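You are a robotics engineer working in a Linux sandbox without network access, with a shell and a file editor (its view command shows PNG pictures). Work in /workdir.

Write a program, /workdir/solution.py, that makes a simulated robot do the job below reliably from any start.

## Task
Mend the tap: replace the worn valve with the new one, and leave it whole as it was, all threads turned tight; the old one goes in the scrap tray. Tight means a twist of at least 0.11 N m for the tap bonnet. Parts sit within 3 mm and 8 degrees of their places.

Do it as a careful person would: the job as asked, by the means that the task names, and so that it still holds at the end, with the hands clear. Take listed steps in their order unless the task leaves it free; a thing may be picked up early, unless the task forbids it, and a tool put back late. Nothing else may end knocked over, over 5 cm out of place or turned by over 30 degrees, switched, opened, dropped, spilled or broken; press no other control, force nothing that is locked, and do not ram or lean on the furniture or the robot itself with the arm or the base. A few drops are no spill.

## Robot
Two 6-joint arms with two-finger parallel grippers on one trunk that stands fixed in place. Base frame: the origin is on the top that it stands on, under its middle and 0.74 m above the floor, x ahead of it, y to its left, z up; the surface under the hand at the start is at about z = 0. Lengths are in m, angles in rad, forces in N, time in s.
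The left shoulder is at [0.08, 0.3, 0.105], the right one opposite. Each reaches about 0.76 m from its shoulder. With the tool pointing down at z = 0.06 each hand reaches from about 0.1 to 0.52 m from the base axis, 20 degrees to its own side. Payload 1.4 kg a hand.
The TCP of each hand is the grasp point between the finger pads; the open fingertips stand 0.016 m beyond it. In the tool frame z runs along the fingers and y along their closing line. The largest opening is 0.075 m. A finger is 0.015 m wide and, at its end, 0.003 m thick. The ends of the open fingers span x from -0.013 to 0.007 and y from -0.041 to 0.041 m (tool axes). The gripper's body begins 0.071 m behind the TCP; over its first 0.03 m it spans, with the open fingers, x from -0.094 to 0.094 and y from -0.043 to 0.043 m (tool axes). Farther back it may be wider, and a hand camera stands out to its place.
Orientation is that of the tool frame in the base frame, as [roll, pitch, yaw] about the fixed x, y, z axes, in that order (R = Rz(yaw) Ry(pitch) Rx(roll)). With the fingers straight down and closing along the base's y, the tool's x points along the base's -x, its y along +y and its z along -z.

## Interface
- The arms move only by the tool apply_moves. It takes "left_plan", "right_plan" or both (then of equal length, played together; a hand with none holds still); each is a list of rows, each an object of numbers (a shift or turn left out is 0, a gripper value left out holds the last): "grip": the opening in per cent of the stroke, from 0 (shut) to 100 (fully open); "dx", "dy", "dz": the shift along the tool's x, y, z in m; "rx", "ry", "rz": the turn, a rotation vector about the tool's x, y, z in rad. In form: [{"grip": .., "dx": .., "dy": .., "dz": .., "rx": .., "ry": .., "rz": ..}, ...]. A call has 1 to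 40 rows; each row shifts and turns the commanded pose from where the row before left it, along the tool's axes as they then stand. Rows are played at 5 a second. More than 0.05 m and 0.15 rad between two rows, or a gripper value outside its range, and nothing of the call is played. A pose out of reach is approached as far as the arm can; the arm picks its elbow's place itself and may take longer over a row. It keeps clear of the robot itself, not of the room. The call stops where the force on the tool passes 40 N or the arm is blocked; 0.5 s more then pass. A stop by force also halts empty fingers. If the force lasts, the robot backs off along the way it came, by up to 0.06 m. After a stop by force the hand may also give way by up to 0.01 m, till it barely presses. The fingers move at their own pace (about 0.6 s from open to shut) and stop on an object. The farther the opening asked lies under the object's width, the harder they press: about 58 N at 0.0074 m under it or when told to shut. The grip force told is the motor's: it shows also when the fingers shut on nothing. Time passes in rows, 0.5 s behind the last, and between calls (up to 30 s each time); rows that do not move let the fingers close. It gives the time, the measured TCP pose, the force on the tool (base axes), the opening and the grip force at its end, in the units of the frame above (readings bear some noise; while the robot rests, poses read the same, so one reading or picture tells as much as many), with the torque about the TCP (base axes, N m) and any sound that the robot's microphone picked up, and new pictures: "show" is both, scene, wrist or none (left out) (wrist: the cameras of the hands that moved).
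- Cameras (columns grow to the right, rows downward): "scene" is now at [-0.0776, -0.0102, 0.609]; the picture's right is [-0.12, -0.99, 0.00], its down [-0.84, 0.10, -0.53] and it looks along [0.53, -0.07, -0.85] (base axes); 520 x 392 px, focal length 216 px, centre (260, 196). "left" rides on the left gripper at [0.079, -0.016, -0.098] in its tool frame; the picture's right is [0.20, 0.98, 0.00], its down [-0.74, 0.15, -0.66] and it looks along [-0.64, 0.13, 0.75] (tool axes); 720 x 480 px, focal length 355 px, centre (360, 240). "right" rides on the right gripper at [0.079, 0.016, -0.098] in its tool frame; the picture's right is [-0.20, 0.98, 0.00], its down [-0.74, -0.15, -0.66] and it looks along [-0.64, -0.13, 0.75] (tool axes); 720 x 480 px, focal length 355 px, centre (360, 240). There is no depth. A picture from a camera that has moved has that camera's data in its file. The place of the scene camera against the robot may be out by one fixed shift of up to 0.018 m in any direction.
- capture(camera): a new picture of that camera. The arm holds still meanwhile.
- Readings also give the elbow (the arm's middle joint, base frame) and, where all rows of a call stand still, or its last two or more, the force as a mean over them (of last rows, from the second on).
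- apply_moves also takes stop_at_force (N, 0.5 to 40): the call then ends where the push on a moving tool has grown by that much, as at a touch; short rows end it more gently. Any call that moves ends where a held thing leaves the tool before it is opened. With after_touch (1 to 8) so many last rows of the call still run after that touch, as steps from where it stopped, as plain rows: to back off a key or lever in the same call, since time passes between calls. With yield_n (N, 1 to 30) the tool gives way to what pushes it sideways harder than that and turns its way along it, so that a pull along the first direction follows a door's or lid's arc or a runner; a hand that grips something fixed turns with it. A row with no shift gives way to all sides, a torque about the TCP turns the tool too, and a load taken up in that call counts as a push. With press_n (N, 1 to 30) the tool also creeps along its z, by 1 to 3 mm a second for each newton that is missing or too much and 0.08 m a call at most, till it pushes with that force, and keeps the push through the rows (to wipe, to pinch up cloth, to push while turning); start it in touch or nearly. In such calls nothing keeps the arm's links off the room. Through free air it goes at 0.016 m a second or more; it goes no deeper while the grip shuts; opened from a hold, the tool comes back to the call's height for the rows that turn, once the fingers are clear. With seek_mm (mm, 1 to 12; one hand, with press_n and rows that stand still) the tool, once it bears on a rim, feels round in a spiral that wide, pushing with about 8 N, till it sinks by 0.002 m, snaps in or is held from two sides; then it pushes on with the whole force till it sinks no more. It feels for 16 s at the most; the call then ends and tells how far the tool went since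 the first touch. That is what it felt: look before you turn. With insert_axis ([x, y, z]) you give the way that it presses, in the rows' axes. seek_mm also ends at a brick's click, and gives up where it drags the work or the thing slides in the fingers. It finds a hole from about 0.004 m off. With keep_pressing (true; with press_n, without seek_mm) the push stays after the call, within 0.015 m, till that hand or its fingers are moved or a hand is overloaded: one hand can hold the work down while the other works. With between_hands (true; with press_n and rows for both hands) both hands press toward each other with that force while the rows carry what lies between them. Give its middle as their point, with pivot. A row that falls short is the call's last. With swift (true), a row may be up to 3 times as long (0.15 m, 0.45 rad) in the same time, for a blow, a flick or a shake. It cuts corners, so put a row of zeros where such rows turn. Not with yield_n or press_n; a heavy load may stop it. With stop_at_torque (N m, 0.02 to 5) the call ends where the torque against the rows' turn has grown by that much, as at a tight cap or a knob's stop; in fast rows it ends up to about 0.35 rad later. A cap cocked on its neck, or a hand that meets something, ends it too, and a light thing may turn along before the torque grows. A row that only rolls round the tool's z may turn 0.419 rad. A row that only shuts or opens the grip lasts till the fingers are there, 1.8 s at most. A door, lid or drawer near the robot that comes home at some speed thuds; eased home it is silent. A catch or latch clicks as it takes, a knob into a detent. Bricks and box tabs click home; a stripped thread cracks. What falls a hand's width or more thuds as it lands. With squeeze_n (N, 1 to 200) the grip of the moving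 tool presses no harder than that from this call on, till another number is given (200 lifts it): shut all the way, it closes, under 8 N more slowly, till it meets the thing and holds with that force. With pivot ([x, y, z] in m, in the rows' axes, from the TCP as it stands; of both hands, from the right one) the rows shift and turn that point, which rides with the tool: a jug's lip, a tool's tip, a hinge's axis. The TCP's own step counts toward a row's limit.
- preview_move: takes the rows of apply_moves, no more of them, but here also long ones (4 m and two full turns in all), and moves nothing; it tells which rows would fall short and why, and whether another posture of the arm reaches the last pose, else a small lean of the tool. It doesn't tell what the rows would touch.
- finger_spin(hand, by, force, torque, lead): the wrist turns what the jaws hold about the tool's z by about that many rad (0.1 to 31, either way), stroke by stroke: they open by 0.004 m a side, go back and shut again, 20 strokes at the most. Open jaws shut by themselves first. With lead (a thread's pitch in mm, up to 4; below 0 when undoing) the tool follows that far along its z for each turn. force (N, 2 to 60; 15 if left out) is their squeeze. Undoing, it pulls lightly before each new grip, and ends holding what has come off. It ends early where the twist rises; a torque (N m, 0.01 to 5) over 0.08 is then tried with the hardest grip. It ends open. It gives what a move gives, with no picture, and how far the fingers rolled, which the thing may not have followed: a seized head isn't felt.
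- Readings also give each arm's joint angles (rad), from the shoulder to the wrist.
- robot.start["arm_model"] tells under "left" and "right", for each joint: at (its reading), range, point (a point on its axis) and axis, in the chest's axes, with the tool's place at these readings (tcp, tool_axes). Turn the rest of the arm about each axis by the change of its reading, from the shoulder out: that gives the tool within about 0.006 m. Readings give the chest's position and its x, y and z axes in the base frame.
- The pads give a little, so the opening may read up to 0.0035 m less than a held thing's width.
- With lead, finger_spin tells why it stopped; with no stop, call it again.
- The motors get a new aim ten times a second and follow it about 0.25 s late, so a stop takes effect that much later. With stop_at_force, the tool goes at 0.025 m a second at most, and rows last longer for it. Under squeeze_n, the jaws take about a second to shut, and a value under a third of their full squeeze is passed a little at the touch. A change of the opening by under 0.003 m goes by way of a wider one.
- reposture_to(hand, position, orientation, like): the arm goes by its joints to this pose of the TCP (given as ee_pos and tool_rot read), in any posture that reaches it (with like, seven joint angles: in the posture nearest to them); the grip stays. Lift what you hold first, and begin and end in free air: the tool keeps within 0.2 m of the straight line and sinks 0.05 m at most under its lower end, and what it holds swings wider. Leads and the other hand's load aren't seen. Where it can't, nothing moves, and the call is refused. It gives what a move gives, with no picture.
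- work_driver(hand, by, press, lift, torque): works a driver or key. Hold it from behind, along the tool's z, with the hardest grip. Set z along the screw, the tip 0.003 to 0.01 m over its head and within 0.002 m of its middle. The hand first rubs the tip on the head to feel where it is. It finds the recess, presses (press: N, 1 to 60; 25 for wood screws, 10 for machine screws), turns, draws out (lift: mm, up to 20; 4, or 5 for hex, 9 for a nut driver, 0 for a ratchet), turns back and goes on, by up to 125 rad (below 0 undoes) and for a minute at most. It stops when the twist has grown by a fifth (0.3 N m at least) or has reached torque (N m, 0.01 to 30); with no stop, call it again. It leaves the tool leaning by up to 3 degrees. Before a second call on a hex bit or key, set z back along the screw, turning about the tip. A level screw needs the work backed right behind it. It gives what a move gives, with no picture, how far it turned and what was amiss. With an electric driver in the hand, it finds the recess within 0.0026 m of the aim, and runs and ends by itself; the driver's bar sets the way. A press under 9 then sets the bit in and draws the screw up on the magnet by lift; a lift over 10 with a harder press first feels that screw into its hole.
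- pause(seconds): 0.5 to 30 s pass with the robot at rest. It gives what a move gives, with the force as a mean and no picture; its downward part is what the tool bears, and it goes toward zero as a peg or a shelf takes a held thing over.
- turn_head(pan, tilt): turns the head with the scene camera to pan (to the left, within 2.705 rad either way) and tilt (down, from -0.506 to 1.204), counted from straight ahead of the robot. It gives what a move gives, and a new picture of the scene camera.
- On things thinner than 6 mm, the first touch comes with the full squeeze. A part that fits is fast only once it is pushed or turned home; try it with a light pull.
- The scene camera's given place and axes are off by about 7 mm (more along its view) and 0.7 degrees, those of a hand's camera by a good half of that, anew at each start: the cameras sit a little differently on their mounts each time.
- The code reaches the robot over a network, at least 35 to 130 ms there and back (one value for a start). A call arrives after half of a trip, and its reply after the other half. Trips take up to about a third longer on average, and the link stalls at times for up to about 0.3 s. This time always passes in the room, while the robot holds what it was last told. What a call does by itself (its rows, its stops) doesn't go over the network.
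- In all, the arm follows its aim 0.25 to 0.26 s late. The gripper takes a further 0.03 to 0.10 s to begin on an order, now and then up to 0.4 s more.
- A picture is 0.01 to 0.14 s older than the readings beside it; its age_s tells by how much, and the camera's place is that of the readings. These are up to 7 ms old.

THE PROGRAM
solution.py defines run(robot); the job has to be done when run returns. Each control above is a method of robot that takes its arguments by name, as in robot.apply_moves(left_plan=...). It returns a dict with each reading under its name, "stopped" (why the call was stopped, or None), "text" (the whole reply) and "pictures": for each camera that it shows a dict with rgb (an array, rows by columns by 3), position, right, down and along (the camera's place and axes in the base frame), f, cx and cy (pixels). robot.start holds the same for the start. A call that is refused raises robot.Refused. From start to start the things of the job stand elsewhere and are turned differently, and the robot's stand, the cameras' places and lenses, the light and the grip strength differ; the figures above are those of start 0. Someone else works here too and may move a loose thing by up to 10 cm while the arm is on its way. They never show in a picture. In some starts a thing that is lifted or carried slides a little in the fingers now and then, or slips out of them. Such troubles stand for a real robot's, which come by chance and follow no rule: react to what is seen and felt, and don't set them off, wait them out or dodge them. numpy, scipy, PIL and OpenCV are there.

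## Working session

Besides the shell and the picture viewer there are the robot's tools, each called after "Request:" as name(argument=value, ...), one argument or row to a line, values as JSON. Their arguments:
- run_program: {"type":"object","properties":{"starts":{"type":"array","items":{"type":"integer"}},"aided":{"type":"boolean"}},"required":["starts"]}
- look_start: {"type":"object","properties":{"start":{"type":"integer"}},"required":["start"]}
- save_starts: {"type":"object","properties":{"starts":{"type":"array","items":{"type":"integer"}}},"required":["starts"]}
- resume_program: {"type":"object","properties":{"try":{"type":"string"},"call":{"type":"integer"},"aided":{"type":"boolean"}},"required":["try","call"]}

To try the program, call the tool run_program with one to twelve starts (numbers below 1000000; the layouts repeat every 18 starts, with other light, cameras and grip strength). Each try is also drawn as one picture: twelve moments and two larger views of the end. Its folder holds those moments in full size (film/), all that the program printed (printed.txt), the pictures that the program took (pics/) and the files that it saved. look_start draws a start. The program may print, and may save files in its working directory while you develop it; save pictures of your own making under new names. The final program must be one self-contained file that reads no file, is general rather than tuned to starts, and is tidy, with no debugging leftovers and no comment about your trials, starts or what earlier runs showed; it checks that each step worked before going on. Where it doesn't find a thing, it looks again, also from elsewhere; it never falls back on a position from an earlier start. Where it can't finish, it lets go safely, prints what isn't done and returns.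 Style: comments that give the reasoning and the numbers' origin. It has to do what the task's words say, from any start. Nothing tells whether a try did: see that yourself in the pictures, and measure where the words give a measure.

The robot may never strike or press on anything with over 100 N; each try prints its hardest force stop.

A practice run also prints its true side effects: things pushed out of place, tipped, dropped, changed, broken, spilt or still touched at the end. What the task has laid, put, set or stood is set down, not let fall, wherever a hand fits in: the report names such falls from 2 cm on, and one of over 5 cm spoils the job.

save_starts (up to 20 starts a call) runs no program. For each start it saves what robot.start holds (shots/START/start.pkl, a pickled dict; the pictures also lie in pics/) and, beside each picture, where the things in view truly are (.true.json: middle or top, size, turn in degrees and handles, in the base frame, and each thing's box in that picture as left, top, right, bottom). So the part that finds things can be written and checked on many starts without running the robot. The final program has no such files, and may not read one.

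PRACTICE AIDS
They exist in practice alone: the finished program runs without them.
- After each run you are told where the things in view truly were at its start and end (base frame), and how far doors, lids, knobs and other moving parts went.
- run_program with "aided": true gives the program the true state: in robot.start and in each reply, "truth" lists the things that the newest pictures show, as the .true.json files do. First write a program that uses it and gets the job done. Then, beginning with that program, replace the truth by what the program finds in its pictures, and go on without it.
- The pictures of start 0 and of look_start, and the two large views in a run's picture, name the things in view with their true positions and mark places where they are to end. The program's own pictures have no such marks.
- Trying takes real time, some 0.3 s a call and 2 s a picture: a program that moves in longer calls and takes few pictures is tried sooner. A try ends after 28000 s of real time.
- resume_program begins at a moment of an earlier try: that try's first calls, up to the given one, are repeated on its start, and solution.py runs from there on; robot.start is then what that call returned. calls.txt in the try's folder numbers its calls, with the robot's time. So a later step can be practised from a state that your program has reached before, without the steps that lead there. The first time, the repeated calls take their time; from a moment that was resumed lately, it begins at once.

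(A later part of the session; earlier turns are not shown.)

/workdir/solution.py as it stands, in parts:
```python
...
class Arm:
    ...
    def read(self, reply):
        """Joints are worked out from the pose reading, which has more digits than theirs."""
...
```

```bash
cd /workdir && cat src/20_shape.py src/25_models.py src/30_view.py
```

```text
# ---------------------------------------------------------------- shapes and their edges

def circle(r, z, n):
    a = np.linspace(0, 2 * np.pi, n, endpoint=False)
    return (np.c_[r * np.cos(a), r * np.sin(a), np.full(n, z)],
            np.c_[-np.sin(a), np.cos(a), np.zeros(n)])


class Shape:
    """Sample points on a rigid thing's edges, and the convex pieces that hide them.

    Sizes go in as millimetres. They were measured once, by fitting these
    same edges to pictures from many sides.
    """

    def __init__(self):
        self.points, self.tangents = np.empty((0, 3)), np.empty((0, 3))
        self.double = np.empty(0, bool)
        self.outlines, self.solids, self.corners = [], [], []

    def edge(self, points, tangents, double=False):
        """double: a chamfer or wire, which shows as a thin line rather than as a step."""
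        self.points = np.vstack([self.points, points * MM])
        self.tangents = np.vstack([self.tangents, tangents])
        self.double = np.r_[self.double, np.full(len(points), double)]

    def line(self, a, b, n, double=False):
        a, b = np.array(a, float), np.array(b, float)
        along = (np.arange(n)[:, None] + 0.5) / n
        self.edge(a + (b - a) * along, np.tile((b - a) / np.linalg.norm(b - a), (n, 1)), double)

    def ring(self, r, z, n, frame=np.eye(4), double=False):
        points, tangents = circle(r, z, n)
        self.edge(carried(frame, points), tangents @ frame[:3, :3].T, double)

    def solid(self, corners):
        corners = np.array(corners, float) * MM
        planes = ConvexHull(corners).equations
        self.solids.append(planes[np.unique(planes.round(5), axis=0, return_index=True)[1]])
        self.corners.append(corners)

    def box(self, xs, ys, zs):
        self.solid([[x, y, z] for x in xs for y in ys for z in zs])

    def rod(self, r, z0, z1, n=0, frame=np.eye(4), top=None):
        """A cylinder, or a cone with that top radius; n samples on each flank."""
        self.solid(carried(frame, np.vstack([circle(r, z0, 20)[0], circle(top or r, z1, 20)[0]])))
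        if n:
            self.outlines.append((r, z0 + (z1 - z0) * (np.arange(n) + 0.5) / n, frame))

    def add(self, other, height):
        """Take in another shape, standing at a height (m) on this one's axis."""
        self.edge((other.points + UP * height) / MM, other.tangents, other.double)
        self.outlines += [(r, z + height / MM, frame) for r, z, frame in other.outlines]
        for corners in other.corners:
            self.solid((corners + UP * height) / MM)

    def hides(self, points, eye):
        """Which points lie behind a solid, by over 0.3 mm, as seen from the eye."""
        hidden = np.zeros(len(points), bool)
        for planes in self.solids:
            height = points @ planes[:, :3].T + planes[:, 3] + 0.3 * MM
            slope = (eye - points) @ planes[:, :3].T
            cut = -height / np.where(slope == 0, 1e-12, slope)
            hidden |= np.where(slope < 0, cut, 0).max(1) < np.where(slope >= 0, cut, 1).min(1)
        return hidden

    def distance(self, points):
        """A lower bound on how far the nearest of the points is from the solids."""
        return min((points @ planes[:, :3].T + planes[:, 3]).max(1).min() for planes in self.solids)

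    def seen(self, eye):
        """The edges in sight of an eye, all in the thing's own frame."""
        points, tangents, double = [self.points], [self.tangents], [self.double]
        for r, heights, frame in self.outlines:
            x, y, _ = carried(inv(frame), eye / MM)
            for a in np.arctan2(y, x) + np.array([-1, 1]) * np.arccos(min(r / np.hypot(x, y), 1)):
                flank = np.array([r * np.cos(a), r * np.sin(a), 0]) + np.outer(heights, UP)
                points.append(carried(frame, flank) * MM)
                tangents.append(np.tile(frame[:3, 2], (len(heights), 1)))
                double.append(np.zeros(len(heights), bool))
        points, tangents, double = np.vstack(points), np.vstack(tangents), np.concatenate(double)
        keep = ~self.hides(points, eye)
        return points[keep], tangents[keep], double[keep]


RIM = 95.5 * MM  # the top of the tap's open neck
PATCH = np.array([-12, 0, 126]) * MM  # the middle of the lever's blue top, in the tap's frame


def finger_shape(width):
    """Both fingers at an opening, in the tool's frame. Corners: x, thickness, z."""
    corners = np.array([[3.6, 0.3, 16.9], [5.1, 2.6, 16.3], [5.3, 7.4, -11.4], [5.0, 25.7, -54.9],
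                        [-8.1, -0.5, 13.8], [-49.5, 2.0, -32.8],
                        [5.3, 0.7, -11.4], [5.0, 2.5, -54.9], [-30.5, 1.0, -11.4],
                        [-24.0, 7.4, -11.4], [-6.5, 2.6, 13.8], [-49.5, 18.0, -44.0]])
    shape = Shape()
    for side in (-1, 1):
        c = (corners + [0, width / MM / 2, 0]) * [1, side, 1]
        for a, b, n in ((0, 1, 2), (1, 2, 10), (2, 3, 16), (0, 4, 4), (4, 5, 16)):
            inset = (c[b] - c[a]) * (0.3 if n == 2 else 0.1)
            shape.line(c[a] + inset, c[b] - inset, n)
        shape.solid(c[[0, 1, 2, 4, 6, 8, 9, 10]])
        shape.solid(c[[2, 3, 5, 6, 7, 8, 9, 11]])
    return shape


def stand_shape(bare):
    """The tap's body on its bracket, about the point of the bench under its axis."""
    shape = Shape()
    x0, x1, y = -12.3, 58.9, 44.7
    shape.box((x0, x1), (-y, y), (0, 3))
    plate = [(x0, -y, 3), (x0, y, 3), (x1, y, 3), (x1, -y, 3)]
    for a, b in zip(plate, plate[1:] + plate[:1]):
        shape.line(a, b, 24, double=True)
    for x in (-3.7, 33.4):
        for y in (-36, 36):
            shape.ring(3.6, 4.8, 10, pose([x, y, 0]))
    front, back, y, top = 44.0, 47.0, 34.5, 87.8
    shape.box((front, back), (-y, y), (0, top))
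    for x in (front, back):
        shape.line((x, -y, top), (x, y, top), 24, double=True)
    for side in (-y, y):
        shape.line((front, side, 6), (front, side, top), 16, double=True)
    inlet = pose([0, 0, 68.3], np.array([[0, 0, 1.0], [1, 0, 0], [0, 1, 0]]))
    shape.rod(8.9, 16, 39.3, 8, inlet)
    shape.rod(16.8, 39.3, front, frame=inlet)
    shape.rod(15.5, back, back + 8, frame=inlet)
    shape.ring(16.8, 39.3, 30, inlet)
    shape.ring(16.8, front - 0.5, 30, inlet)
    shape.rod(15.9, 65, 84, 6)
    shape.ring(15.9, 65, 40)
    shape.rod(6.7, 37, 65)
    shape.ring(6.7, 37, 16)
    if bare:
        shape.rod(13.2, 84, RIM / MM)
        shape.ring(11.2, RIM / MM, 40)
    return shape


def valve_shape():
    shape = Shape()
    shape.rod(10.5, 1.5, 15, 6)
    shape.rod(10.4, 1.5, 0, top=9.2)
    shape.rod(4.45, 15, 45, 10)
    for r, z, n in ((10.5, 1.5, 32), (10.5, 15, 32), (4.45, 15, 12), (4.45, 45, 16), (3.0, 47, 10)):
        shape.ring(r, z, n)
    return shape


def spring_shape():
    shape = Shape()
    shape.rod(6.35, 0.8, 21.0, 8)
    shape.ring(6.35, 0.5, 24)
    shape.ring(6.35, 21.3, 24)
    return shape


def bonnet_shape():
    shape = Shape()
    shape.rod(17.9, 0, 21.4, 8)
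    shape.rod(17.7, 21.4, 26, top=11)
    shape.rod(10.75, 26, 40.6, 5)
    for r, z, n in ((18.0, 0, 40), (18.4, 21.3, 40), (10.75, 40.6, 30), (9.8, 41.8, 30)):
        shape.ring(r, z, n)
    return shape


def lever_shape():
    """The hub, with the blade toward -x."""
    shape = Shape()
    shape.rod(14.3, 0, 15.4, 6)
    for r, z, n in ((10.8, 0, 30), (14.3, 0, 40), (14.3, 15.4, 40)):
        shape.ring(r, z, n)
    blade = [(-13, 7.2), (-36, 10.2), (-40.5, 7)]
    shape.solid([[x, side * y, z] for x, y in blade for side in (-1, 1) for z in (11.1, 16.4)])
    for z in (11.1, 16.4):
        shape.line((-40.5, -5, z), (-40.5, 5, z), 4)
        for side in (-1, 1):
            shape.line((-15, side * 7.55, z), (-35, side * 10.1, z), 8)
    return shape


def tray_shape():
    shape = Shape()
    for side in (-1, 1):
        shape.box((side * 39.5, side * 42.5), (-55, 55), (0, 25))
        shape.box((-42.5, 42.5), (side * 52, side * 55), (0, 25))
    return shape


def leaflet_shape():
    """An A3 sheet that leans back from its foot.

    It is made wider, since its ends are not looked for, and set 25 mm nearer,
    since the head's camera may be 18 mm out and the arm some more.
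    """
    shape = Shape()
    shape.solid([[x - 25, y, z] for x, z in ((0, 0), (130, 265), (200, 0)) for y in (-400, 400)])
    return shape


def hand_points(opening):
    """Points all over the fingers, the gripper's under side, the camera and the wrist (tool's frame)."""
    half, points = opening / MM / 2, []
    for z in np.linspace(-45, 16, 8):
        back = np.interp(z, [-45, -33, 14], [-60, -50, -8])
        thick = np.interp(z, [-55, -11, 16], [26, 7.5, 2.6])
        points.append(grid(np.linspace(back, 5, 5), [-half - thick, -half, half, half + thick], [z]))
    xs = np.linspace(-94, 10, 9)
    points.append(grid(xs, np.linspace(-1, 1, 9) * (half + 26), [-45]))
    points.append(grid(xs, [-46, 46], [-62, -80, -100]))
    points.append(grid(np.linspace(26, 96, 6), np.linspace(2, 30, 3), [-87]))
    # The wrist's motors swing round the roll axis, which is 44 mm off the fingers'.
    points += [circle(r, z, 20)[0] - [44, 0, 0] for r, z in grid([45, 70], [-140, -190, -240])]
    return np.vstack(points) * MM



# ---------------------------------------------------------------- pictures

# Scratches and soft shadows stay under this slope of log brightness per pixel; outlines exceed it.
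PLAIN = 0.045


class View:
    """One picture, its camera's pose, and the known things that may hide others."""

    def __init__(self, picture, camera):
        self.rgb = np.asarray(picture["rgb"])[..., :3].astype(np.float32)
        self.f, self.camera = picture["f"], camera
        self.centre = np.array([picture["cx"], picture["cy"]]) - 0.5  # pixel centres count from 0
        # Logarithms make an edge's strength independent of light and colour cast.
        self.log = np.log(cv2.GaussianBlur(self.rgb, (0, 0), 0.6) + 20)
        self.light, self.tint = self.log.mean(2), self.log[..., 0] - self.log[..., 2]
        self.screens = {}

    def project(self, points):
        local = carried(inv(self.camera), points)
        return self.f * local[..., :2] / np.maximum(local[..., 2:], 1e-3) + self.centre

    def rays(self, pixels):
        flat = (np.asarray(pixels, float) - self.centre) / self.f
        return np.concatenate([flat, np.ones_like(flat[..., :1])], -1) @ self.camera[:3, :3].T

    def on_level(self, pixels, z):
        """Where the rays through pixels come down to a height."""
        rays, eye = self.rays(pixels), self.camera[:3, 3]
        return eye + rays * (z - eye[2]) / np.minimum(rays[..., 2:], -1e-3)

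    def within(self, pixels, margin=4):
        size = np.array(self.rgb.shape[1::-1])
        return ((pixels > margin) & (pixels < size - margin)).all(-1)

    def sample(self, image, points, outside=0.0):
        """An image of this picture's size, read where points show in it."""
        pixels = self.project(points)
        inside = self.within(pixels, 1)
        columns, rows = np.round(pixels * inside[:, None]).astype(int).T
        return np.where(inside, image[rows, columns], outside)

    def gradients(self):
        return [cv2.Sobel(self.log, cv2.CV_32F, *axis) / 8 for axis in ((1, 0), (0, 1))]

    @cached_property
    def slope(self):
        gx, gy = self.gradients()
        return np.sqrt((gx * gx + gy * gy).mean(2))

    def edges(self, shape, T):
        """A shape's edges in sight: points, pixels, normals in the picture, double or not."""
        eye = self.camera[:3, 3]
        points, tangents, double = shape.seen(carried(inv(T), eye))
        points, tangents = carried(T, points), tangents @ T[:3, :3].T
        pixels = self.project(points)
        along = self.project(points + 1e-4 * tangents) - pixels
        along /= np.linalg.norm(along, axis=1)[:, None] + 1e-12
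        keep = self.within(pixels)
        # A screen's own edge would be taken for the shape's within about 1 mm of it.
        sideways = np.cross(tangents, points - eye)
        sideways *= MM / (np.linalg.norm(sideways, axis=1)[:, None] + 1e-12)
        for screen, place in self.screens.values():
            for side in (-1, 1) if screen is not shape else ():
                local = carried(inv(place), (points + side * sideways)[keep])
                keep[keep] = ~screen.hides(local, carried(inv(place), eye))
        return points[keep], pixels[keep], np.c_[-along[:, 1], along[:, 0]][keep], double[keep]

    def profiles(self, pixels, normals, reach):
        """The picture across each edge point, in half pixels, averaged over 5 px along it."""
        across = np.arange(-reach - 0.5, reach + 0.6, 0.5)
        along = np.arange(-2, 3)[:, None] * normals[:, None, None, ::-1] * [1, -1]
        spots = pixels[:, None, None] + across[:, None, None] * normals[:, None, None] + along
        spots = spots.reshape(len(pixels), -1, 2).astype(np.float32)
        values = cv2.remap(self.log, spots, None, cv2.INTER_LINEAR, borderMode=cv2.BORDER_REPLICATE)
        return across[1:-1], values.reshape(len(pixels), -1, 5, 3).mean(2)

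    def nearest_steps(self, pixels, normals, double, blur):
        """For each edge point the offset of the likeliest step, and a weight for its clearness."""
        across, values = self.profiles(pixels, normals, int(2.5 * blur + 2))
        step = np.sqrt(((values[:, 2:] - values[:, :-2]) ** 2).mean(2))
        step[double] = np.sqrt(gaussian_filter1d(step[double] ** 2, 2.0, axis=1))
        inner = step[:, 1:-1]
        peak = (inner >= step[:, :-2]) & (inner > step[:, 2:])
        merit = peak * inner / (inner + 0.05) * np.exp(-0.5 * (across[1:-1] / blur) ** 2)
        i, k = np.arange(len(step)), merit.argmax(1) + 1
        a, b, c = step[i, k - 1], step[i, k], step[i, k + 1]
        offset = across[k] + np.clip(0.25 * (a - c) / np.minimum(a - 2 * b + c, -1e-9), -0.25, 0.25)
        return offset, (merit.max(1) > 0) * b ** 2 / (b ** 2 + 0.03 ** 2)

    def fit(self, shape, T, prior, first=None, blurs=(3.0, 2.0, 1.2, 0.8, 0.8)):
        """Nudge a shape from T until its edges lie on the picture's.

        Gives the nudge of T, its covariance, and the share of edge points
        that found a clear step within 0.8 px.
        """
        d = np.zeros(6) if first is None else first
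        cov, share, stiffness = prior, 0.0, np.linalg.inv(prior)
        for blur in blurs:
            now = nudged(T, d)
            points, pixels, normals, double = self.edges(shape, now)
            if len(points) < 12:
                return d, prior, 0.0
            offset, clear = self.nearest_steps(pixels, normals, double, blur)
            J = np.array([((self.project(carried(nudged(now, e) @ inv(now), points)) - pixels)
                           * normals).sum(1) for e in 1e-5 * np.eye(6)]).T / 1e-5
            change = np.zeros(6)
            for _ in range(4):
                miss = offset - J @ change
                weight = clear / (1 + (2 * miss / blur) ** 2) / blur ** 2
                cov = np.linalg.inv(J.T @ (weight[:, None] * J) + stiffness)
                change = cov @ (J.T @ (weight * offset) - stiffness @ d)
            d = gap(T, nudged(now, change))
            share = (clear * (np.abs(offset - J @ change) < 0.8)).mean()
        return d, cov, share

    @cached_property
    def edge_maps(self):
        """For eight directions, how much each pixel looks like an edge with that normal."""
        gx, gy = self.gradients()
        xx, xy, yy = (gx * gx).mean(2), (gx * gy).mean(2), (gy * gy).mean(2)
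        maps = []
        for a in np.arange(8) * np.pi / 8:
            c, s = np.float32(np.cos(a)), np.float32(np.sin(a))
            across = np.sqrt(np.maximum(c * c * xx + 2 * c * s * xy + s * s * yy, 0))
            along = np.sqrt(np.maximum(xx + yy - across ** 2, 0))
            maps.append(cv2.GaussianBlur((across / (across + along + 0.02)) ** 2, (0, 0), 1.0))
        return maps

    @staticmethod
    def kinds(normals):
        """Which of the eight edge maps goes with each normal."""
        return np.round(np.arctan2(normals[:, 1], normals[:, 0]) * 8 / np.pi).astype(int) % 8

    def slide(self, shape, T, reach):
        """The mean edge likeness for each shift of the shape's picture, up to reach px."""
        _, pixels, normals, _ = self.edges(shape, T)
        size = 2 * reach + 1
        score = np.zeros((size, size), np.float32)
        for (x, y), kind in zip(pixels, self.kinds(normals)):
            score += cv2.getRectSubPix(self.edge_maps[kind], (size, size), (x, y))
        return score / max(len(pixels), 12)

    @cached_property
    def stripes(self):
        """Unknown patches of fine pattern, as the spring's coils give; not lines up to 6 px wide."""
        mask = ((self.slope > PLAIN) & ~self.covered(2)).astype(np.float32)
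        for step, size in ((cv2.MORPH_CLOSE, 5), (cv2.MORPH_OPEN, 7)):
            mask = cv2.morphologyEx(mask, step, cv2.getStructuringElement(cv2.MORPH_ELLIPSE, (size, size)))
        return mask

    def overlap(self, shape, T, reach):
        """Like slide, for the spring: the area that it shares with the stripes near it, over that of both."""
        inside = self.painted([(shape, T)], 1)
        around = self.grown(inside, 6)
        x, y, w, h = cv2.boundingRect(around.astype(np.uint8))
        middle = (x + (w - 1) / 2, y + (h - 1) / 2)
        window = cv2.getRectSubPix(self.stripes, (w + 2 * reach, h + 2 * reach), middle)
        shared, near = (cv2.matchTemplate(window, mask[y:y + h, x:x + w].astype(np.float32), cv2.TM_CCORR)
                        for mask in (inside, around))
        return shared / (inside.sum() + near - shared)

    def search(self, shape, T, nudges, reach):
        """The best of these nudges, each also slid across the picture: a start for fit."""
        best = (-1.0, None)
        for d in nudges:
            now = nudged(T, d)
            score = self.slide(shape, now, reach)
            if score.max() > best[0]:
                y, x = np.array(np.unravel_index(score.argmax(), score.shape)) - reach
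                swung = self.camera @ pose(R=rot([-y / self.f, x / self.f, 0])) @ inv(self.camera)
                best = (score.max(), gap(T, swung @ now))
        return best[1]

    def painted(self, things, margin):
        """A mask of (shape, pose) pairs, grown by so many pixels."""
        mask = np.zeros(self.rgb.shape[:2], np.uint8)
        for shape, place in things:
            for corners in shape.corners:
                corners = carried(place, corners)
                if carried(inv(self.camera), corners)[:, 2].min() > 0.01:
                    outline = cv2.convexHull(self.project(corners).round().astype(np.int32))
                    cv2.fillConvexPoly(mask, outline, 1)
        return self.grown(mask, margin)

    @staticmethod
    def grown(mask, margin):
        return cv2.dilate(mask.astype(np.uint8), np.ones((2 * margin + 1,) * 2, np.uint8)) > 0

    def covered(self, margin, but=None):
        """A mask of the known things, but for one shape."""
        return self.painted([screen for screen in self.screens.values() if screen[0] is not but], margin)

    def in_sight(self, shape, T):
        """The share of a shape's edges that neither the screens nor the picture's border hide."""
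        facing = shape.seen(carried(inv(T), self.camera[:3, 3]))[0]
        return len(self.edges(shape, T)[0]) / max(len(facing), 1)

    def front(self, T, r, z0, z1):
        """Points on the near side of a cylinder about a pose's z (mm)."""
        x, y, _ = carried(inv(T), self.camera[:3, 3])
        a, z = grid(np.arctan2(y, x) + np.array([-0.25, 0, 0.25]), np.arange(z0, z1)).T
        return carried(T, np.c_[r * np.cos(a), r * np.sin(a), z] * MM)

    def plain(self, mask):
        """The share of a mask that shows bare bench: smooth, and lighter than the black robot."""
        return ((self.slope < PLAIN) & (self.rgb.max(2) > 45))[mask].mean() if mask.any() else 0.0

    def outlined(self, mask, rim):
        """The share of a mask's rim pixels that have an edge of their direction within 1 px."""
        soft = cv2.GaussianBlur(mask.astype(np.float32), (0, 0), 1.5)
        normals = np.stack([cv2.Sobel(soft, cv2.CV_32F, *axis)[rim] for axis in ((1, 0), (0, 1))], 1)
        found = np.array([self.grown(edges > 0.12, 1)[rim] for edges in self.edge_maps])
        return found[self.kinds(normals), np.arange(len(normals))].mean()

    def stands_out(self, shape, T, coloured):
        """Is a whole thing there, rather than a bit of something else?

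        It has bare bench round it, an unbroken outline and one colour. And it is not
        black: in log brightness brown is up to 0.7 under the bench, black 1 or more.
        """
        free, inside = ~self.covered(4, shape), self.painted([(shape, T)], 0)
        band = self.grown(inside, 10) & ~self.grown(inside, 4) & free
        rim = inside & self.grown(~inside, 1) & free
        core = ~self.grown(~inside, 2) & ~self.painted([self.screens["fingers"]], 2)
        return (rim.any() and core.any() and self.plain(band) > 0.75
                and self.outlined(inside, rim) > 0.88 and coloured[core].mean() > 0.85
                and np.median(self.light[band]) - np.median(self.light[core]) < 0.85)

    def usual(self, image, points, but):
        """The median of an image over those points that no other screen hides."""
        keep = self.within(self.project(points))
        for screen, place in self.screens.values():
            if screen is not but:
                keep &= ~screen.hides(carried(inv(place), points), carried(inv(place), self.camera[:3, 3]))
        return np.median(self.sample(image, points[keep])) if keep.any() else np.nan

    @staticmethod
    def blobs(mask, least):
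        """The pixels of each patch of a mask, the largest first."""
        _, labels, stats, _ = cv2.connectedComponentsWithStats(mask.astype(np.uint8))
        order = [k for k in 1 + np.argsort(-stats[1:, 4]) if stats[k, 4] >= least]
        return [np.argwhere(labels == k)[:, ::-1] for k in order]

    # Colours are told by differences of log red, green and blue, which shade hardly changes.

    def blue(self):
        r, g, b = np.moveaxis(self.log, 2, 0)
        return (b - r > 0.4) & (b - g > 0.15)

    def brown(self):
        r, g, b = np.moveaxis(self.log, 2, 0)
        return (r - b > 0.4) & (g - b > 0.45 * (r - b))

    def red(self):
        r, g, b = np.moveaxis(self.log, 2, 0)
        return (r - g > 0.45) & (r - b > 0.45) & (g - b < 0.25)
```

```bash
cd /workdir && cat src/40_eyes.py
```

```text
# ---------------------------------------------------------------- knowing where things are

CLEAR = 0.4  # a part counts as seen where this share of its edge points finds a step
CHANCE = 0.3  # about this share finds one in a wrong pose
STRIPES = 0.055  # the slope across the spring's coils is 0.07 or more
# Ranges of log(red / blue). White and steel stay under 0.1; brown is over 0.3 even in the hand's shadow.
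GREY, BROWN, BLUE = (-0.3, 0.3), (0.22, 3), (-3, -0.35)


class Thing:
    """Something loose on the bench."""

    def __init__(self, name, shape):
        self.name, self.shape = name, shape
        self.place = None  # its pose, while it is known to be on the bench
        self.last = None   # where it was when it went missing


class Part(Thing):
    """A part of the tap. Lengths go in as mm.

    seat: its foot's height in the whole tap.
    entry: the height at which its foot, coming down, first meets what it fits.
    slack: how far off the axis it still goes in.
    width: across the pads.
    hold: how far over its foot the pads take it; the fingertips then stay
        2 mm or more off the bench and the tap's rim.
    rise: how far over its seat it can come to rest.
    """

    def __init__(self, name, shape, seat, entry, slack, width, hold,
                 rise=0, tint=GREY, coiled=False, bladed=False):
        super().__init__(name, shape)
        self.seat, self.entry, self.slack = seat * MM, entry * MM, slack * MM
        self.rise, self.tint, self.coiled, self.bladed = rise * MM, tint, coiled, bladed
        self.across = width * MM, UP * hold * MM
        self.take()
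        self.corners = np.vstack(shape.corners)
        self.middle = UP * self.corners[:, 2].max() / 2
        # Let go at a tilt, it rocks upright while its middle is well over its foot.
        self.rock = 0.7 * np.arctan2(self.corners[:, 0].max(), self.middle[2])
        self.level = self.seat  # its foot's height, while it is on the tap
        self.heading = 0.0      # how far it is turned there
        self.cov = None         # of its place
        self.taken = None       # its pose when the fingers shut
        self.gripped = None     # its pose in the tool's frame when the fingers shut
        self.in_hand = None     # the same as last seen

    def take(self, yaw=None, square=True):
        """Set the grip: the usual one, or round all of it as it lies, for a hand at that yaw.

        square: the pads are parallel to its axis, so they will not turn it as they shut.
        """
        (self.width, self.hold), self.square = self.across, square
        if yaw is not None:
            line = rot(UP * yaw)[:, 1] @ self.place[:3, :3]
            ends = self.corners @ line
            hold = UP * 12 * MM if self.bladed else self.hold  # level with the lever's blade
            self.width, self.hold = np.ptp(ends), hold + line * ((ends.max() + ends.min()) / 2 - hold @ line)
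        # 8 mm to spare on each side, and at least enough for the camera to see between the fingers.
        self.opening = np.clip(self.width + 16 * MM, 36 * MM, STROKE)

    def rests(self, fallen):
        """The ways it can be turned on the bench, 15 degrees apart: upright, and maybe fallen too."""
        turns = [rot(UP * yaw) for yaw in np.radians(range(0, 360, 15))]
        if not self.bladed:
            return turns[:1] + [R @ rot([0, np.pi / 2, 0]) for R in turns] * fallen
        # On either side, the lever's blade dips by 0.11 rad to the bench.
        ways = [rot([0, -0.11 * (k % 2), 0]) @ rot([k * np.pi / 2, 0, 0]) for k in range(4 if fallen else 1)]
        return [R @ way for R in turns for way in ways]

    def resting(self, spot, R):
        """Its pose when, turned by R, it touches a level surface with its middle over a spot."""
        return pose(spot - R @ self.middle * [1, 1, 0] - UP * (self.corners @ R[2]).min(), R)

    def coloured(self, tint):
        return (self.tint[0] < tint) & (tint < self.tint[1])

    def looks_right(self, view, T):
        """Does the picture have the part's colour there, and the spring's stripes?"""
        points = carried(T, np.vstack([(c + c.mean(0)) / 2 for c in self.shape.corners]))
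        if self.coiled:
            points = view.front(T, 6, 3, 20)
            if view.usual(view.slope, points, self.shape) < STRIPES:
                return False
        return self.coloured(view.usual(view.tint, points, self.shape))


class Eyes:
    """The hand's camera, kept true by the fingers and the tap that it sees."""

    def __init__(self, arm, bench, stack, loose, tray):
        self.arm, self.bench, self.tray = arm, bench, tray
        self.stack, self.parts, self.held = stack, stack + loose, None
        self.untouched = len(stack)  # so many parts still sit as they were found
        self.facing = 0.0  # the tap's heading; its lever's blade points the opposite way
        self.shapes = {}

    def on_bench(self):
        return [thing for thing in self.parts + [self.tray] if thing.place is not None]

    def unstack(self, part):
        self.stack.remove(part)
        self.untouched = min(self.untouched, len(self.stack))

    def tap(self, state=None):
        return upright([*(self.arm.state if state is None else state)[TAP], 0], self.facing)

    def tap_shape(self, parts):
        """The tap with these parts on it. The bonnet hides the two below it."""
        key = tuple(part.name for part in parts)
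        if key not in self.shapes:
            covered = "bonnet" in key
            self.shapes[key] = shape = stand_shape(bare=not covered)
            for part in parts[2 if covered else 0:]:
                shape.add(part.shape, part.seat)
        return self.shapes[key]

    def snap(self):
        picture = self.arm.robot.capture(camera="right")["pictures"]["right"]
        return self.aimed(View(picture, None))

    def aimed(self, view):
        """Set a view's camera and screens from what is known now."""
        arm = self.arm
        view.camera = arm.tool() @ arm.seat()
        view.screens = {thing.name: (thing.shape, thing.place) for thing in self.on_bench()}
        view.screens["fingers"] = (finger_shape(arm.width), arm.tool())
        view.screens["tap"] = (self.tap_shape(self.stack[:self.untouched]), self.tap())
        for part in self.stack[self.untouched:]:
            view.screens[part.name] = (part.shape, self.tap() @ upright(UP * part.level, part.heading))
        if self.held:
            view.screens[self.held.name] = (self.held.shape, arm.tool() @ self.held.in_hand)
        return view

    def calibrate(self, view, shape, place, noise, nudges=None, reach=0):
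        """Fit a shape whose pose is place(state); learn from it if the fit is a clear one."""
        arm = self.arm
        T, G = place(arm.state), []
        for e in 1e-5 * np.eye(17):
            state = arm.state + e
            seen_as = view.camera @ inv(arm.tool(state) @ arm.seat(state)) @ place(state)
            G.append(gap(T, seen_as) / 1e-5)
        G = np.array(G).T
        prior = G @ arm.cov @ G.T + noise
        first = None if nudges is None else view.search(shape, T, nudges, reach)
        d, after, share = view.fit(shape, T, prior, first)
        # A wrong fit finds steps under a third of its points at most. 30 lies
        # beyond the 99.99 % point of chi-square with six degrees of freedom.
        good = share > 0.4 and d @ np.linalg.solve(prior, d) < 30
        if good:
            arm.learn(G, d, prior, after)
            self.aimed(view)
        return good

    def see_fingers(self, view, search=False):
        """Learn the camera's seat from the fingers. At first it may be 9 mm out, hence the search."""
        steps = np.arange(-9, 10, 3) * MM
        nudges = [np.r_[d, 0, 0, 0] for d in grid(steps, steps, steps)] if search else None
        shape = view.screens["fingers"][0]
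        view.screens = {}
        good = self.calibrate(view, shape, self.arm.tool, spread(0.15, 0.15, 0.001), nudges, 3)
        self.aimed(view)
        return good

    def find_tap(self, view):
        """Take each blue patch for the lever, and try the tap at its rough place and heading."""
        lever = self.stack[-1]
        for blob in view.blobs(view.blue(), 600):
            patch = view.on_level(blob, PATCH[2]).mean(0)
            view.screens = {}
            offset = pose(UP * lever.seat - PATCH)
            places = [upright(patch, yaw) @ offset for yaw in np.arange(-3.1, 3.2, 0.05)]
            place = max(places, key=lambda T: view.slide(lever.shape, T, 12).max())
            # Up to 10 degrees may be the arm's own error. Booking it there keeps
            # the hand's idea of the bench in line with the head's.
            self.facing = heading(place) * (abs(heading(place)) > np.radians(10))
            self.arm.state[TAP] = place[:2, 3]
            if self.see_tap(self.aimed(view), reach=30):
                return True
        return False

    def see_tap(self, view, reach=0):
        """Learn from the tap in a picture. With reach (px), it is first searched for."""
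        shape, nudges = view.screens["tap"][0], None
        if reach:
            turns, top = np.radians([-4, -2, 0, 2, 4]), pose(UP * 0.12)
            nudges = [gap(self.tap(), nudged(self.tap() @ top, np.r_[0, 0, d]) @ inv(top))
                      for d in grid(np.array([-8, 0, 8]) * MM, turns, turns, turns[::2])]
        elif len(view.edges(shape, self.tap())[0]) < 100:
            return False
        # What the arm's model leaves unexplained from one picture to the next.
        return self.calibrate(view, shape, self.tap, spread(0.35, 0.35, 0.002, 0.002), nudges, reach)

    def look(self):
        """A new picture, used on the tap and the held part. The arm's error drifts a little with posture."""
        view = self.snap()
        self.arm.cov[SHIFT, SHIFT] += np.eye(3) * (0.15 * MM) ** 2
        self.see_tap(view)
        if self.held:
            self.see_held(view)
        return view

    @staticmethod
    def match(view, part, T, prior, reach=0, nudges=np.zeros((1, 6))):
        """Fit a part near T. Gives its pose, covariance and share; the share is 0 for a wrong look."""
        first = view.search(part.shape, T, nudges, reach) if reach else np.zeros(6)
        if part.bladed:
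            # The lever's round hub fits at any heading, so its blade gets a search of its own.
            first = view.search(part.shape, T, first + grid(*[[0]] * 5, np.arange(-0.4, 0.41, 0.04)), 3)
            prior = prior + spread(0, 0, 0, 0.2)
        # A part's size in the picture tells little of its distance: blur and
        # the spring's coils change it. So the fit is free along the line of sight.
        ray = np.r_[carried(T, part.middle) - view.camera[:3, 3], 0, 0, 0]
        loose = prior + np.outer(ray, ray) * (0.04 if part.coiled else 0.01) ** 2
        d, after, share = view.fit(part.shape, T, loose, first)
        share *= part.looks_right(view, nudged(T, d))
        K = prior @ np.linalg.inv(loose)
        return nudged(T, K @ d), prior - K @ (loose - after) @ K.T, share

    def see(self, view, part, reach=0):
        """Is a loose part where it is thought to be? If so, its place gets more exact."""
        T, cov, share = self.match(view, part, part.place, part.cov + spread(0.4, 0.15, 0.003), reach)
        if share > CLEAR:
            part.place, part.cov = T, cov
        return share > CLEAR

    def see_held(self, view):
        """Measure the held part in the fingers. It can slide along the pads and turn between them."""
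        part, tool = self.held, self.arm.tool()
        T, (x, y, z) = tool @ part.gripped, tool[:3, :3].T
        ways = np.array([np.r_[x, 0, 0, 0], np.r_[z, 0, 0, 0], np.r_[np.cross(y, (T - tool)[:3, 3]), y]])
        play = spread(0.3, 0.3, 0.01, 0.2)
        snug, slid = (ways.T @ np.diag(np.square(sizes)) @ ways + play
                      for sizes in ([1.5 * MM, MM, 0.03], [2 * MM, 5 * MM, 0.15]))
        seen, _, share = self.match(view, part, T, snug, 6)
        d = gap(T, seen)
        if share > CLEAR and d @ np.linalg.solve(snug, d) < 16:
            part.in_hand = inv(tool) @ seen
            return True
        nudges = grid([0], np.arange(-4, 13, 4) * MM, np.arange(-0.3, 0.31, 0.1)) @ ways
        seen, _, share = self.match(view, part, T, slid, 12, nudges)
        if share > CLEAR:
            part.in_hand = part.gripped = inv(tool) @ seen
        return share > CLEAR

    def see_on_tap(self, view, part):
        """Does a part stand on the tap's axis? If so, it goes on the stack as it is seen."""
        T = raised(self.tap(), part.seat)
        if part.coiled:
            # Little of the spring's outline shows over the rim. But it is darker than
            # the white neck by 0.6 or more in log brightness, a white stem by under 0.25.
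            coils, neck = view.front(T, 6, 11, 21), view.front(self.tap(), 13.2, 85, 94)
            dark = np.median(view.sample(view.light, neck)) - np.median(view.sample(view.light, coils))
            seen = dark > 0.43 and np.median(view.sample(view.tint, coils)) < GREY[1]
        else:
            fits = [self.match(view, part, raised(T, rise), spread(0.4, 4, 0.005, 0.1))
                    for rise in np.arange(0, part.rise + MM, 2 * MM)]
            T, _, share = max(fits, key=lambda fit: fit[2])
            seen = share > CLEAR
        if seen:
            part.level = np.clip(T[2, 3], part.seat, part.seat + part.rise)
            part.heading = wrap(heading(T) - self.facing) * part.bladed
            self.stack.append(part)
        return seen

    def find(self, views, part, fallen=True):
        """Look for a loose part in one picture after another, until the find is sure.

        From one side, a part on its side can look just like one that stands. So each find is
        judged by all pictures that have it in sight. One chance score goes into the mean,
        which makes few pictures count for less: a lone picture must give 0.6.
        """
        seen, finds, merit = [], [], 0.0
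        for view in views:
            if part.tint is BROWN and self.find_in_tray(view, part):
                return
            seen.append(view)
            finds += [(T, []) for T in self.finds(view, part, fallen)]
            for T, scores in finds:
                scores += [self.score(other, part, T) for other in seen[len(scores):]]
            if finds:
                best, scores = max(finds, key=lambda find: np.nanmean(find[1] + [CHANCE]))
                merit = np.nanmean(scores + [CHANCE])
                if merit > 0.55 and np.isfinite(scores).sum() > 1:
                    break
        if merit > (CLEAR if len(seen) > 1 else 0.45):
            part.place, part.cov = best, spread(2.5, 1.2, 0.1 if falls(best) else 0.015, 0.1)

    def finds(self, view, part, fallen):
        """Poses in which a part fits something that stands out in a picture."""
        guesses, tried = [], []
        for spot in self.busy_spots(view, part):
            for R in part.rests(fallen):
                T = part.resting(spot * [1, 1, 0], R)
                score = (view.overlap if part.coiled else view.slide)(part.shape, T, 24)
                shift = np.array(np.unravel_index(score.argmax(), score.shape))[::-1] - 24
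                middle = carried(T, part.middle)
                moved = view.on_level(view.project(middle) + shift, middle[2])
                guesses.append((score.max(), pose(moved - middle) @ T))
        for _, T in sorted(guesses, key=lambda guess: -guess[0])[:80]:
            known = any(alike(T, other, 3 * MM, 0.1) for other in tried)
            if not known and len(tried) < 14 and view.in_sight(part.shape, T) > 0.7:
                tried.append(T)
                if not part.coiled:
                    T = self.match(view, part, T, spread(4, 1.2, 0.13 if falls(T) else 0.01, 0.15))[0]
                if view.stands_out(part.shape, T, part.coloured(view.tint)):
                    yield T

    def score(self, view, part, T):
        """How well a picture bears out a part's pose, on the scale of a fit's share; NaN if out of sight."""
        if view.in_sight(part.shape, T) < 0.7:
            return np.nan
        if part.coiled:
            # Any edge finds a step among the coils. The overlap is 0.8 or more if right, 0.6 or so if wrong.
            return view.overlap(part.shape, T, 3).max() ** 2 * part.looks_right(view, T)
        T, _, share = self.match(view, part, T, spread(1.5, 0.7, 0.03, 0.03), 3)
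        if part.bladed and falls(T) != 1:
            # Upright or on its back, the lever has much the same outline. The dark bore tells which.
            z = 0 if falls(T) else 16
            rings = (carried(T, circle(r, z, 12)[0] * MM) for r in (5, 12.6))
            hub, wall = (view.usual(view.light, ring, None) for ring in rings)
            share *= (wall - hub > 0.2) == (falls(T) == 2)
        return share

    def busy_spots(self, view, part):
        """Points of the bench, 40 px apart, near which something unknown of the part's colour shows."""
        strange = (view.slope > 0.02) & part.coloured(view.tint) & ~view.covered(5)
        busy = cv2.boxFilter(strange.astype(np.float32), -1, (41, 41), normalize=False)
        anchors = grid(np.arange(20, busy.shape[1], 40), np.arange(20, busy.shape[0], 40))
        spots = view.on_level(anchors[busy[anchors[:, 1], anchors[:, 0]] > 30], part.middle[2])
        near = np.linalg.norm(spots - view.camera[:3, 3], axis=1) < 0.42
        return spots[near & self.bench.on_top(spots)]

    def find_tray(self, view):
        """The tray's place from a red patch of its size that the picture's border does not cut."""
        for blob in view.blobs(view.red(), 200):
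            outline = view.on_level(cv2.convexHull(blob)[:, 0], 12 * MM)[:, :2] / MM
            middle, (a, b), angle = cv2.minAreaRect(outline.astype(np.float32))
            if view.within(blob, 1).all() and 70 < min(a, b) < 115 and 95 < max(a, b) < 145:
                self.tray.place = upright([*np.array(middle) * MM, 0], np.radians(angle + 90 * (a > b)))
                return True
        return False

    def find_in_tray(self, view, part):
        """In the tray the worn valve may lie anyhow and half hidden, so its colour has to do."""
        for blob in view.blobs(view.brown() & ~view.covered(3, self.tray.shape), 250):
            spot = view.on_level(blob, 14 * MM).mean(0)
            if self.in_tray(spot):
                part.place = upright([*spot[:2], 4 * MM])
                return True
        return False

    def in_tray(self, point):
        """Is a point between the tray's walls, and no higher than the middle of a part standing there?"""
        place = self.tray.place
        return place is not None and (np.abs(carried(inv(place), point)) < np.array([37, 49, 35]) * MM).all()

    def see_tray(self, view, unseen=False):
        """Is the tray's floor red where it is thought to be? unseen: the answer if too little is in sight."""
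        floor = carried(self.tray.place, grid(np.arange(-24, 25, 8), np.arange(-32, 33, 8), [4]) * MM)
        in_sight = view.sample(view.covered(3, self.tray.shape), floor, 1) == 0
        return view.sample(view.red(), floor[in_sight]).mean() > 0.85 if in_sight.sum() > 8 else unseen

    @staticmethod
    def see_room(view, spot):
        """Is the bench bare within 25 mm of a spot, as far as it is in sight?"""
        disc = Shape()
        disc.rod(25, 0, 1)
        return view.plain(view.painted([(disc, pose(spot))], 0) & ~view.covered(5)) > 0.95
```

```bash
cd /workdir && cat src/*.py > solution.py && python3 -m py_compile solution.py && awk 'length>110' solution.py | wc -l && (python3 -m pyflakes solution.py 2>&1 | head) ; grep -n -i -E "debug|trial|start [0-9]|run [0-9]|open\(|import " solution.py | head -20; python3 - <<'E'
import ast,re,collections
s=open('/workdir/solution.py').read()
t=ast.parse(s)
names=[n.name for n in ast.walk(t) if isinstance(n,(ast.FunctionDef,ast.ClassDef))]
names+=[x.id for n in t.body if isinstance(n,ast.Assign) for tt in n.targets for x in ast.walk(tt) if isinstance(x,ast.Name)]
attrs={n.attr for n in ast.walk(t) if isinstance(n,ast.Attribute) and isinstance(n.ctx,ast.Store)}
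for n in set(names)|attrs:
    if len(re.findall(r'\b'+n+r'\b',s))<2: print('unused',n)
E
cp solution.py old/final_038.py; md5sum solution.py
```

```text
0
python3.13: No module named pyflakes
15:from contextlib import suppress
16:from functools import cached_property
18:import cv2
19:import numpy as np
20:from scipy.ndimage import gaussian_filter1d
21:from scipy.spatial import ConvexHull
unused run
cd824918a8640bb6f056a7d00f605a02  solution.py
```

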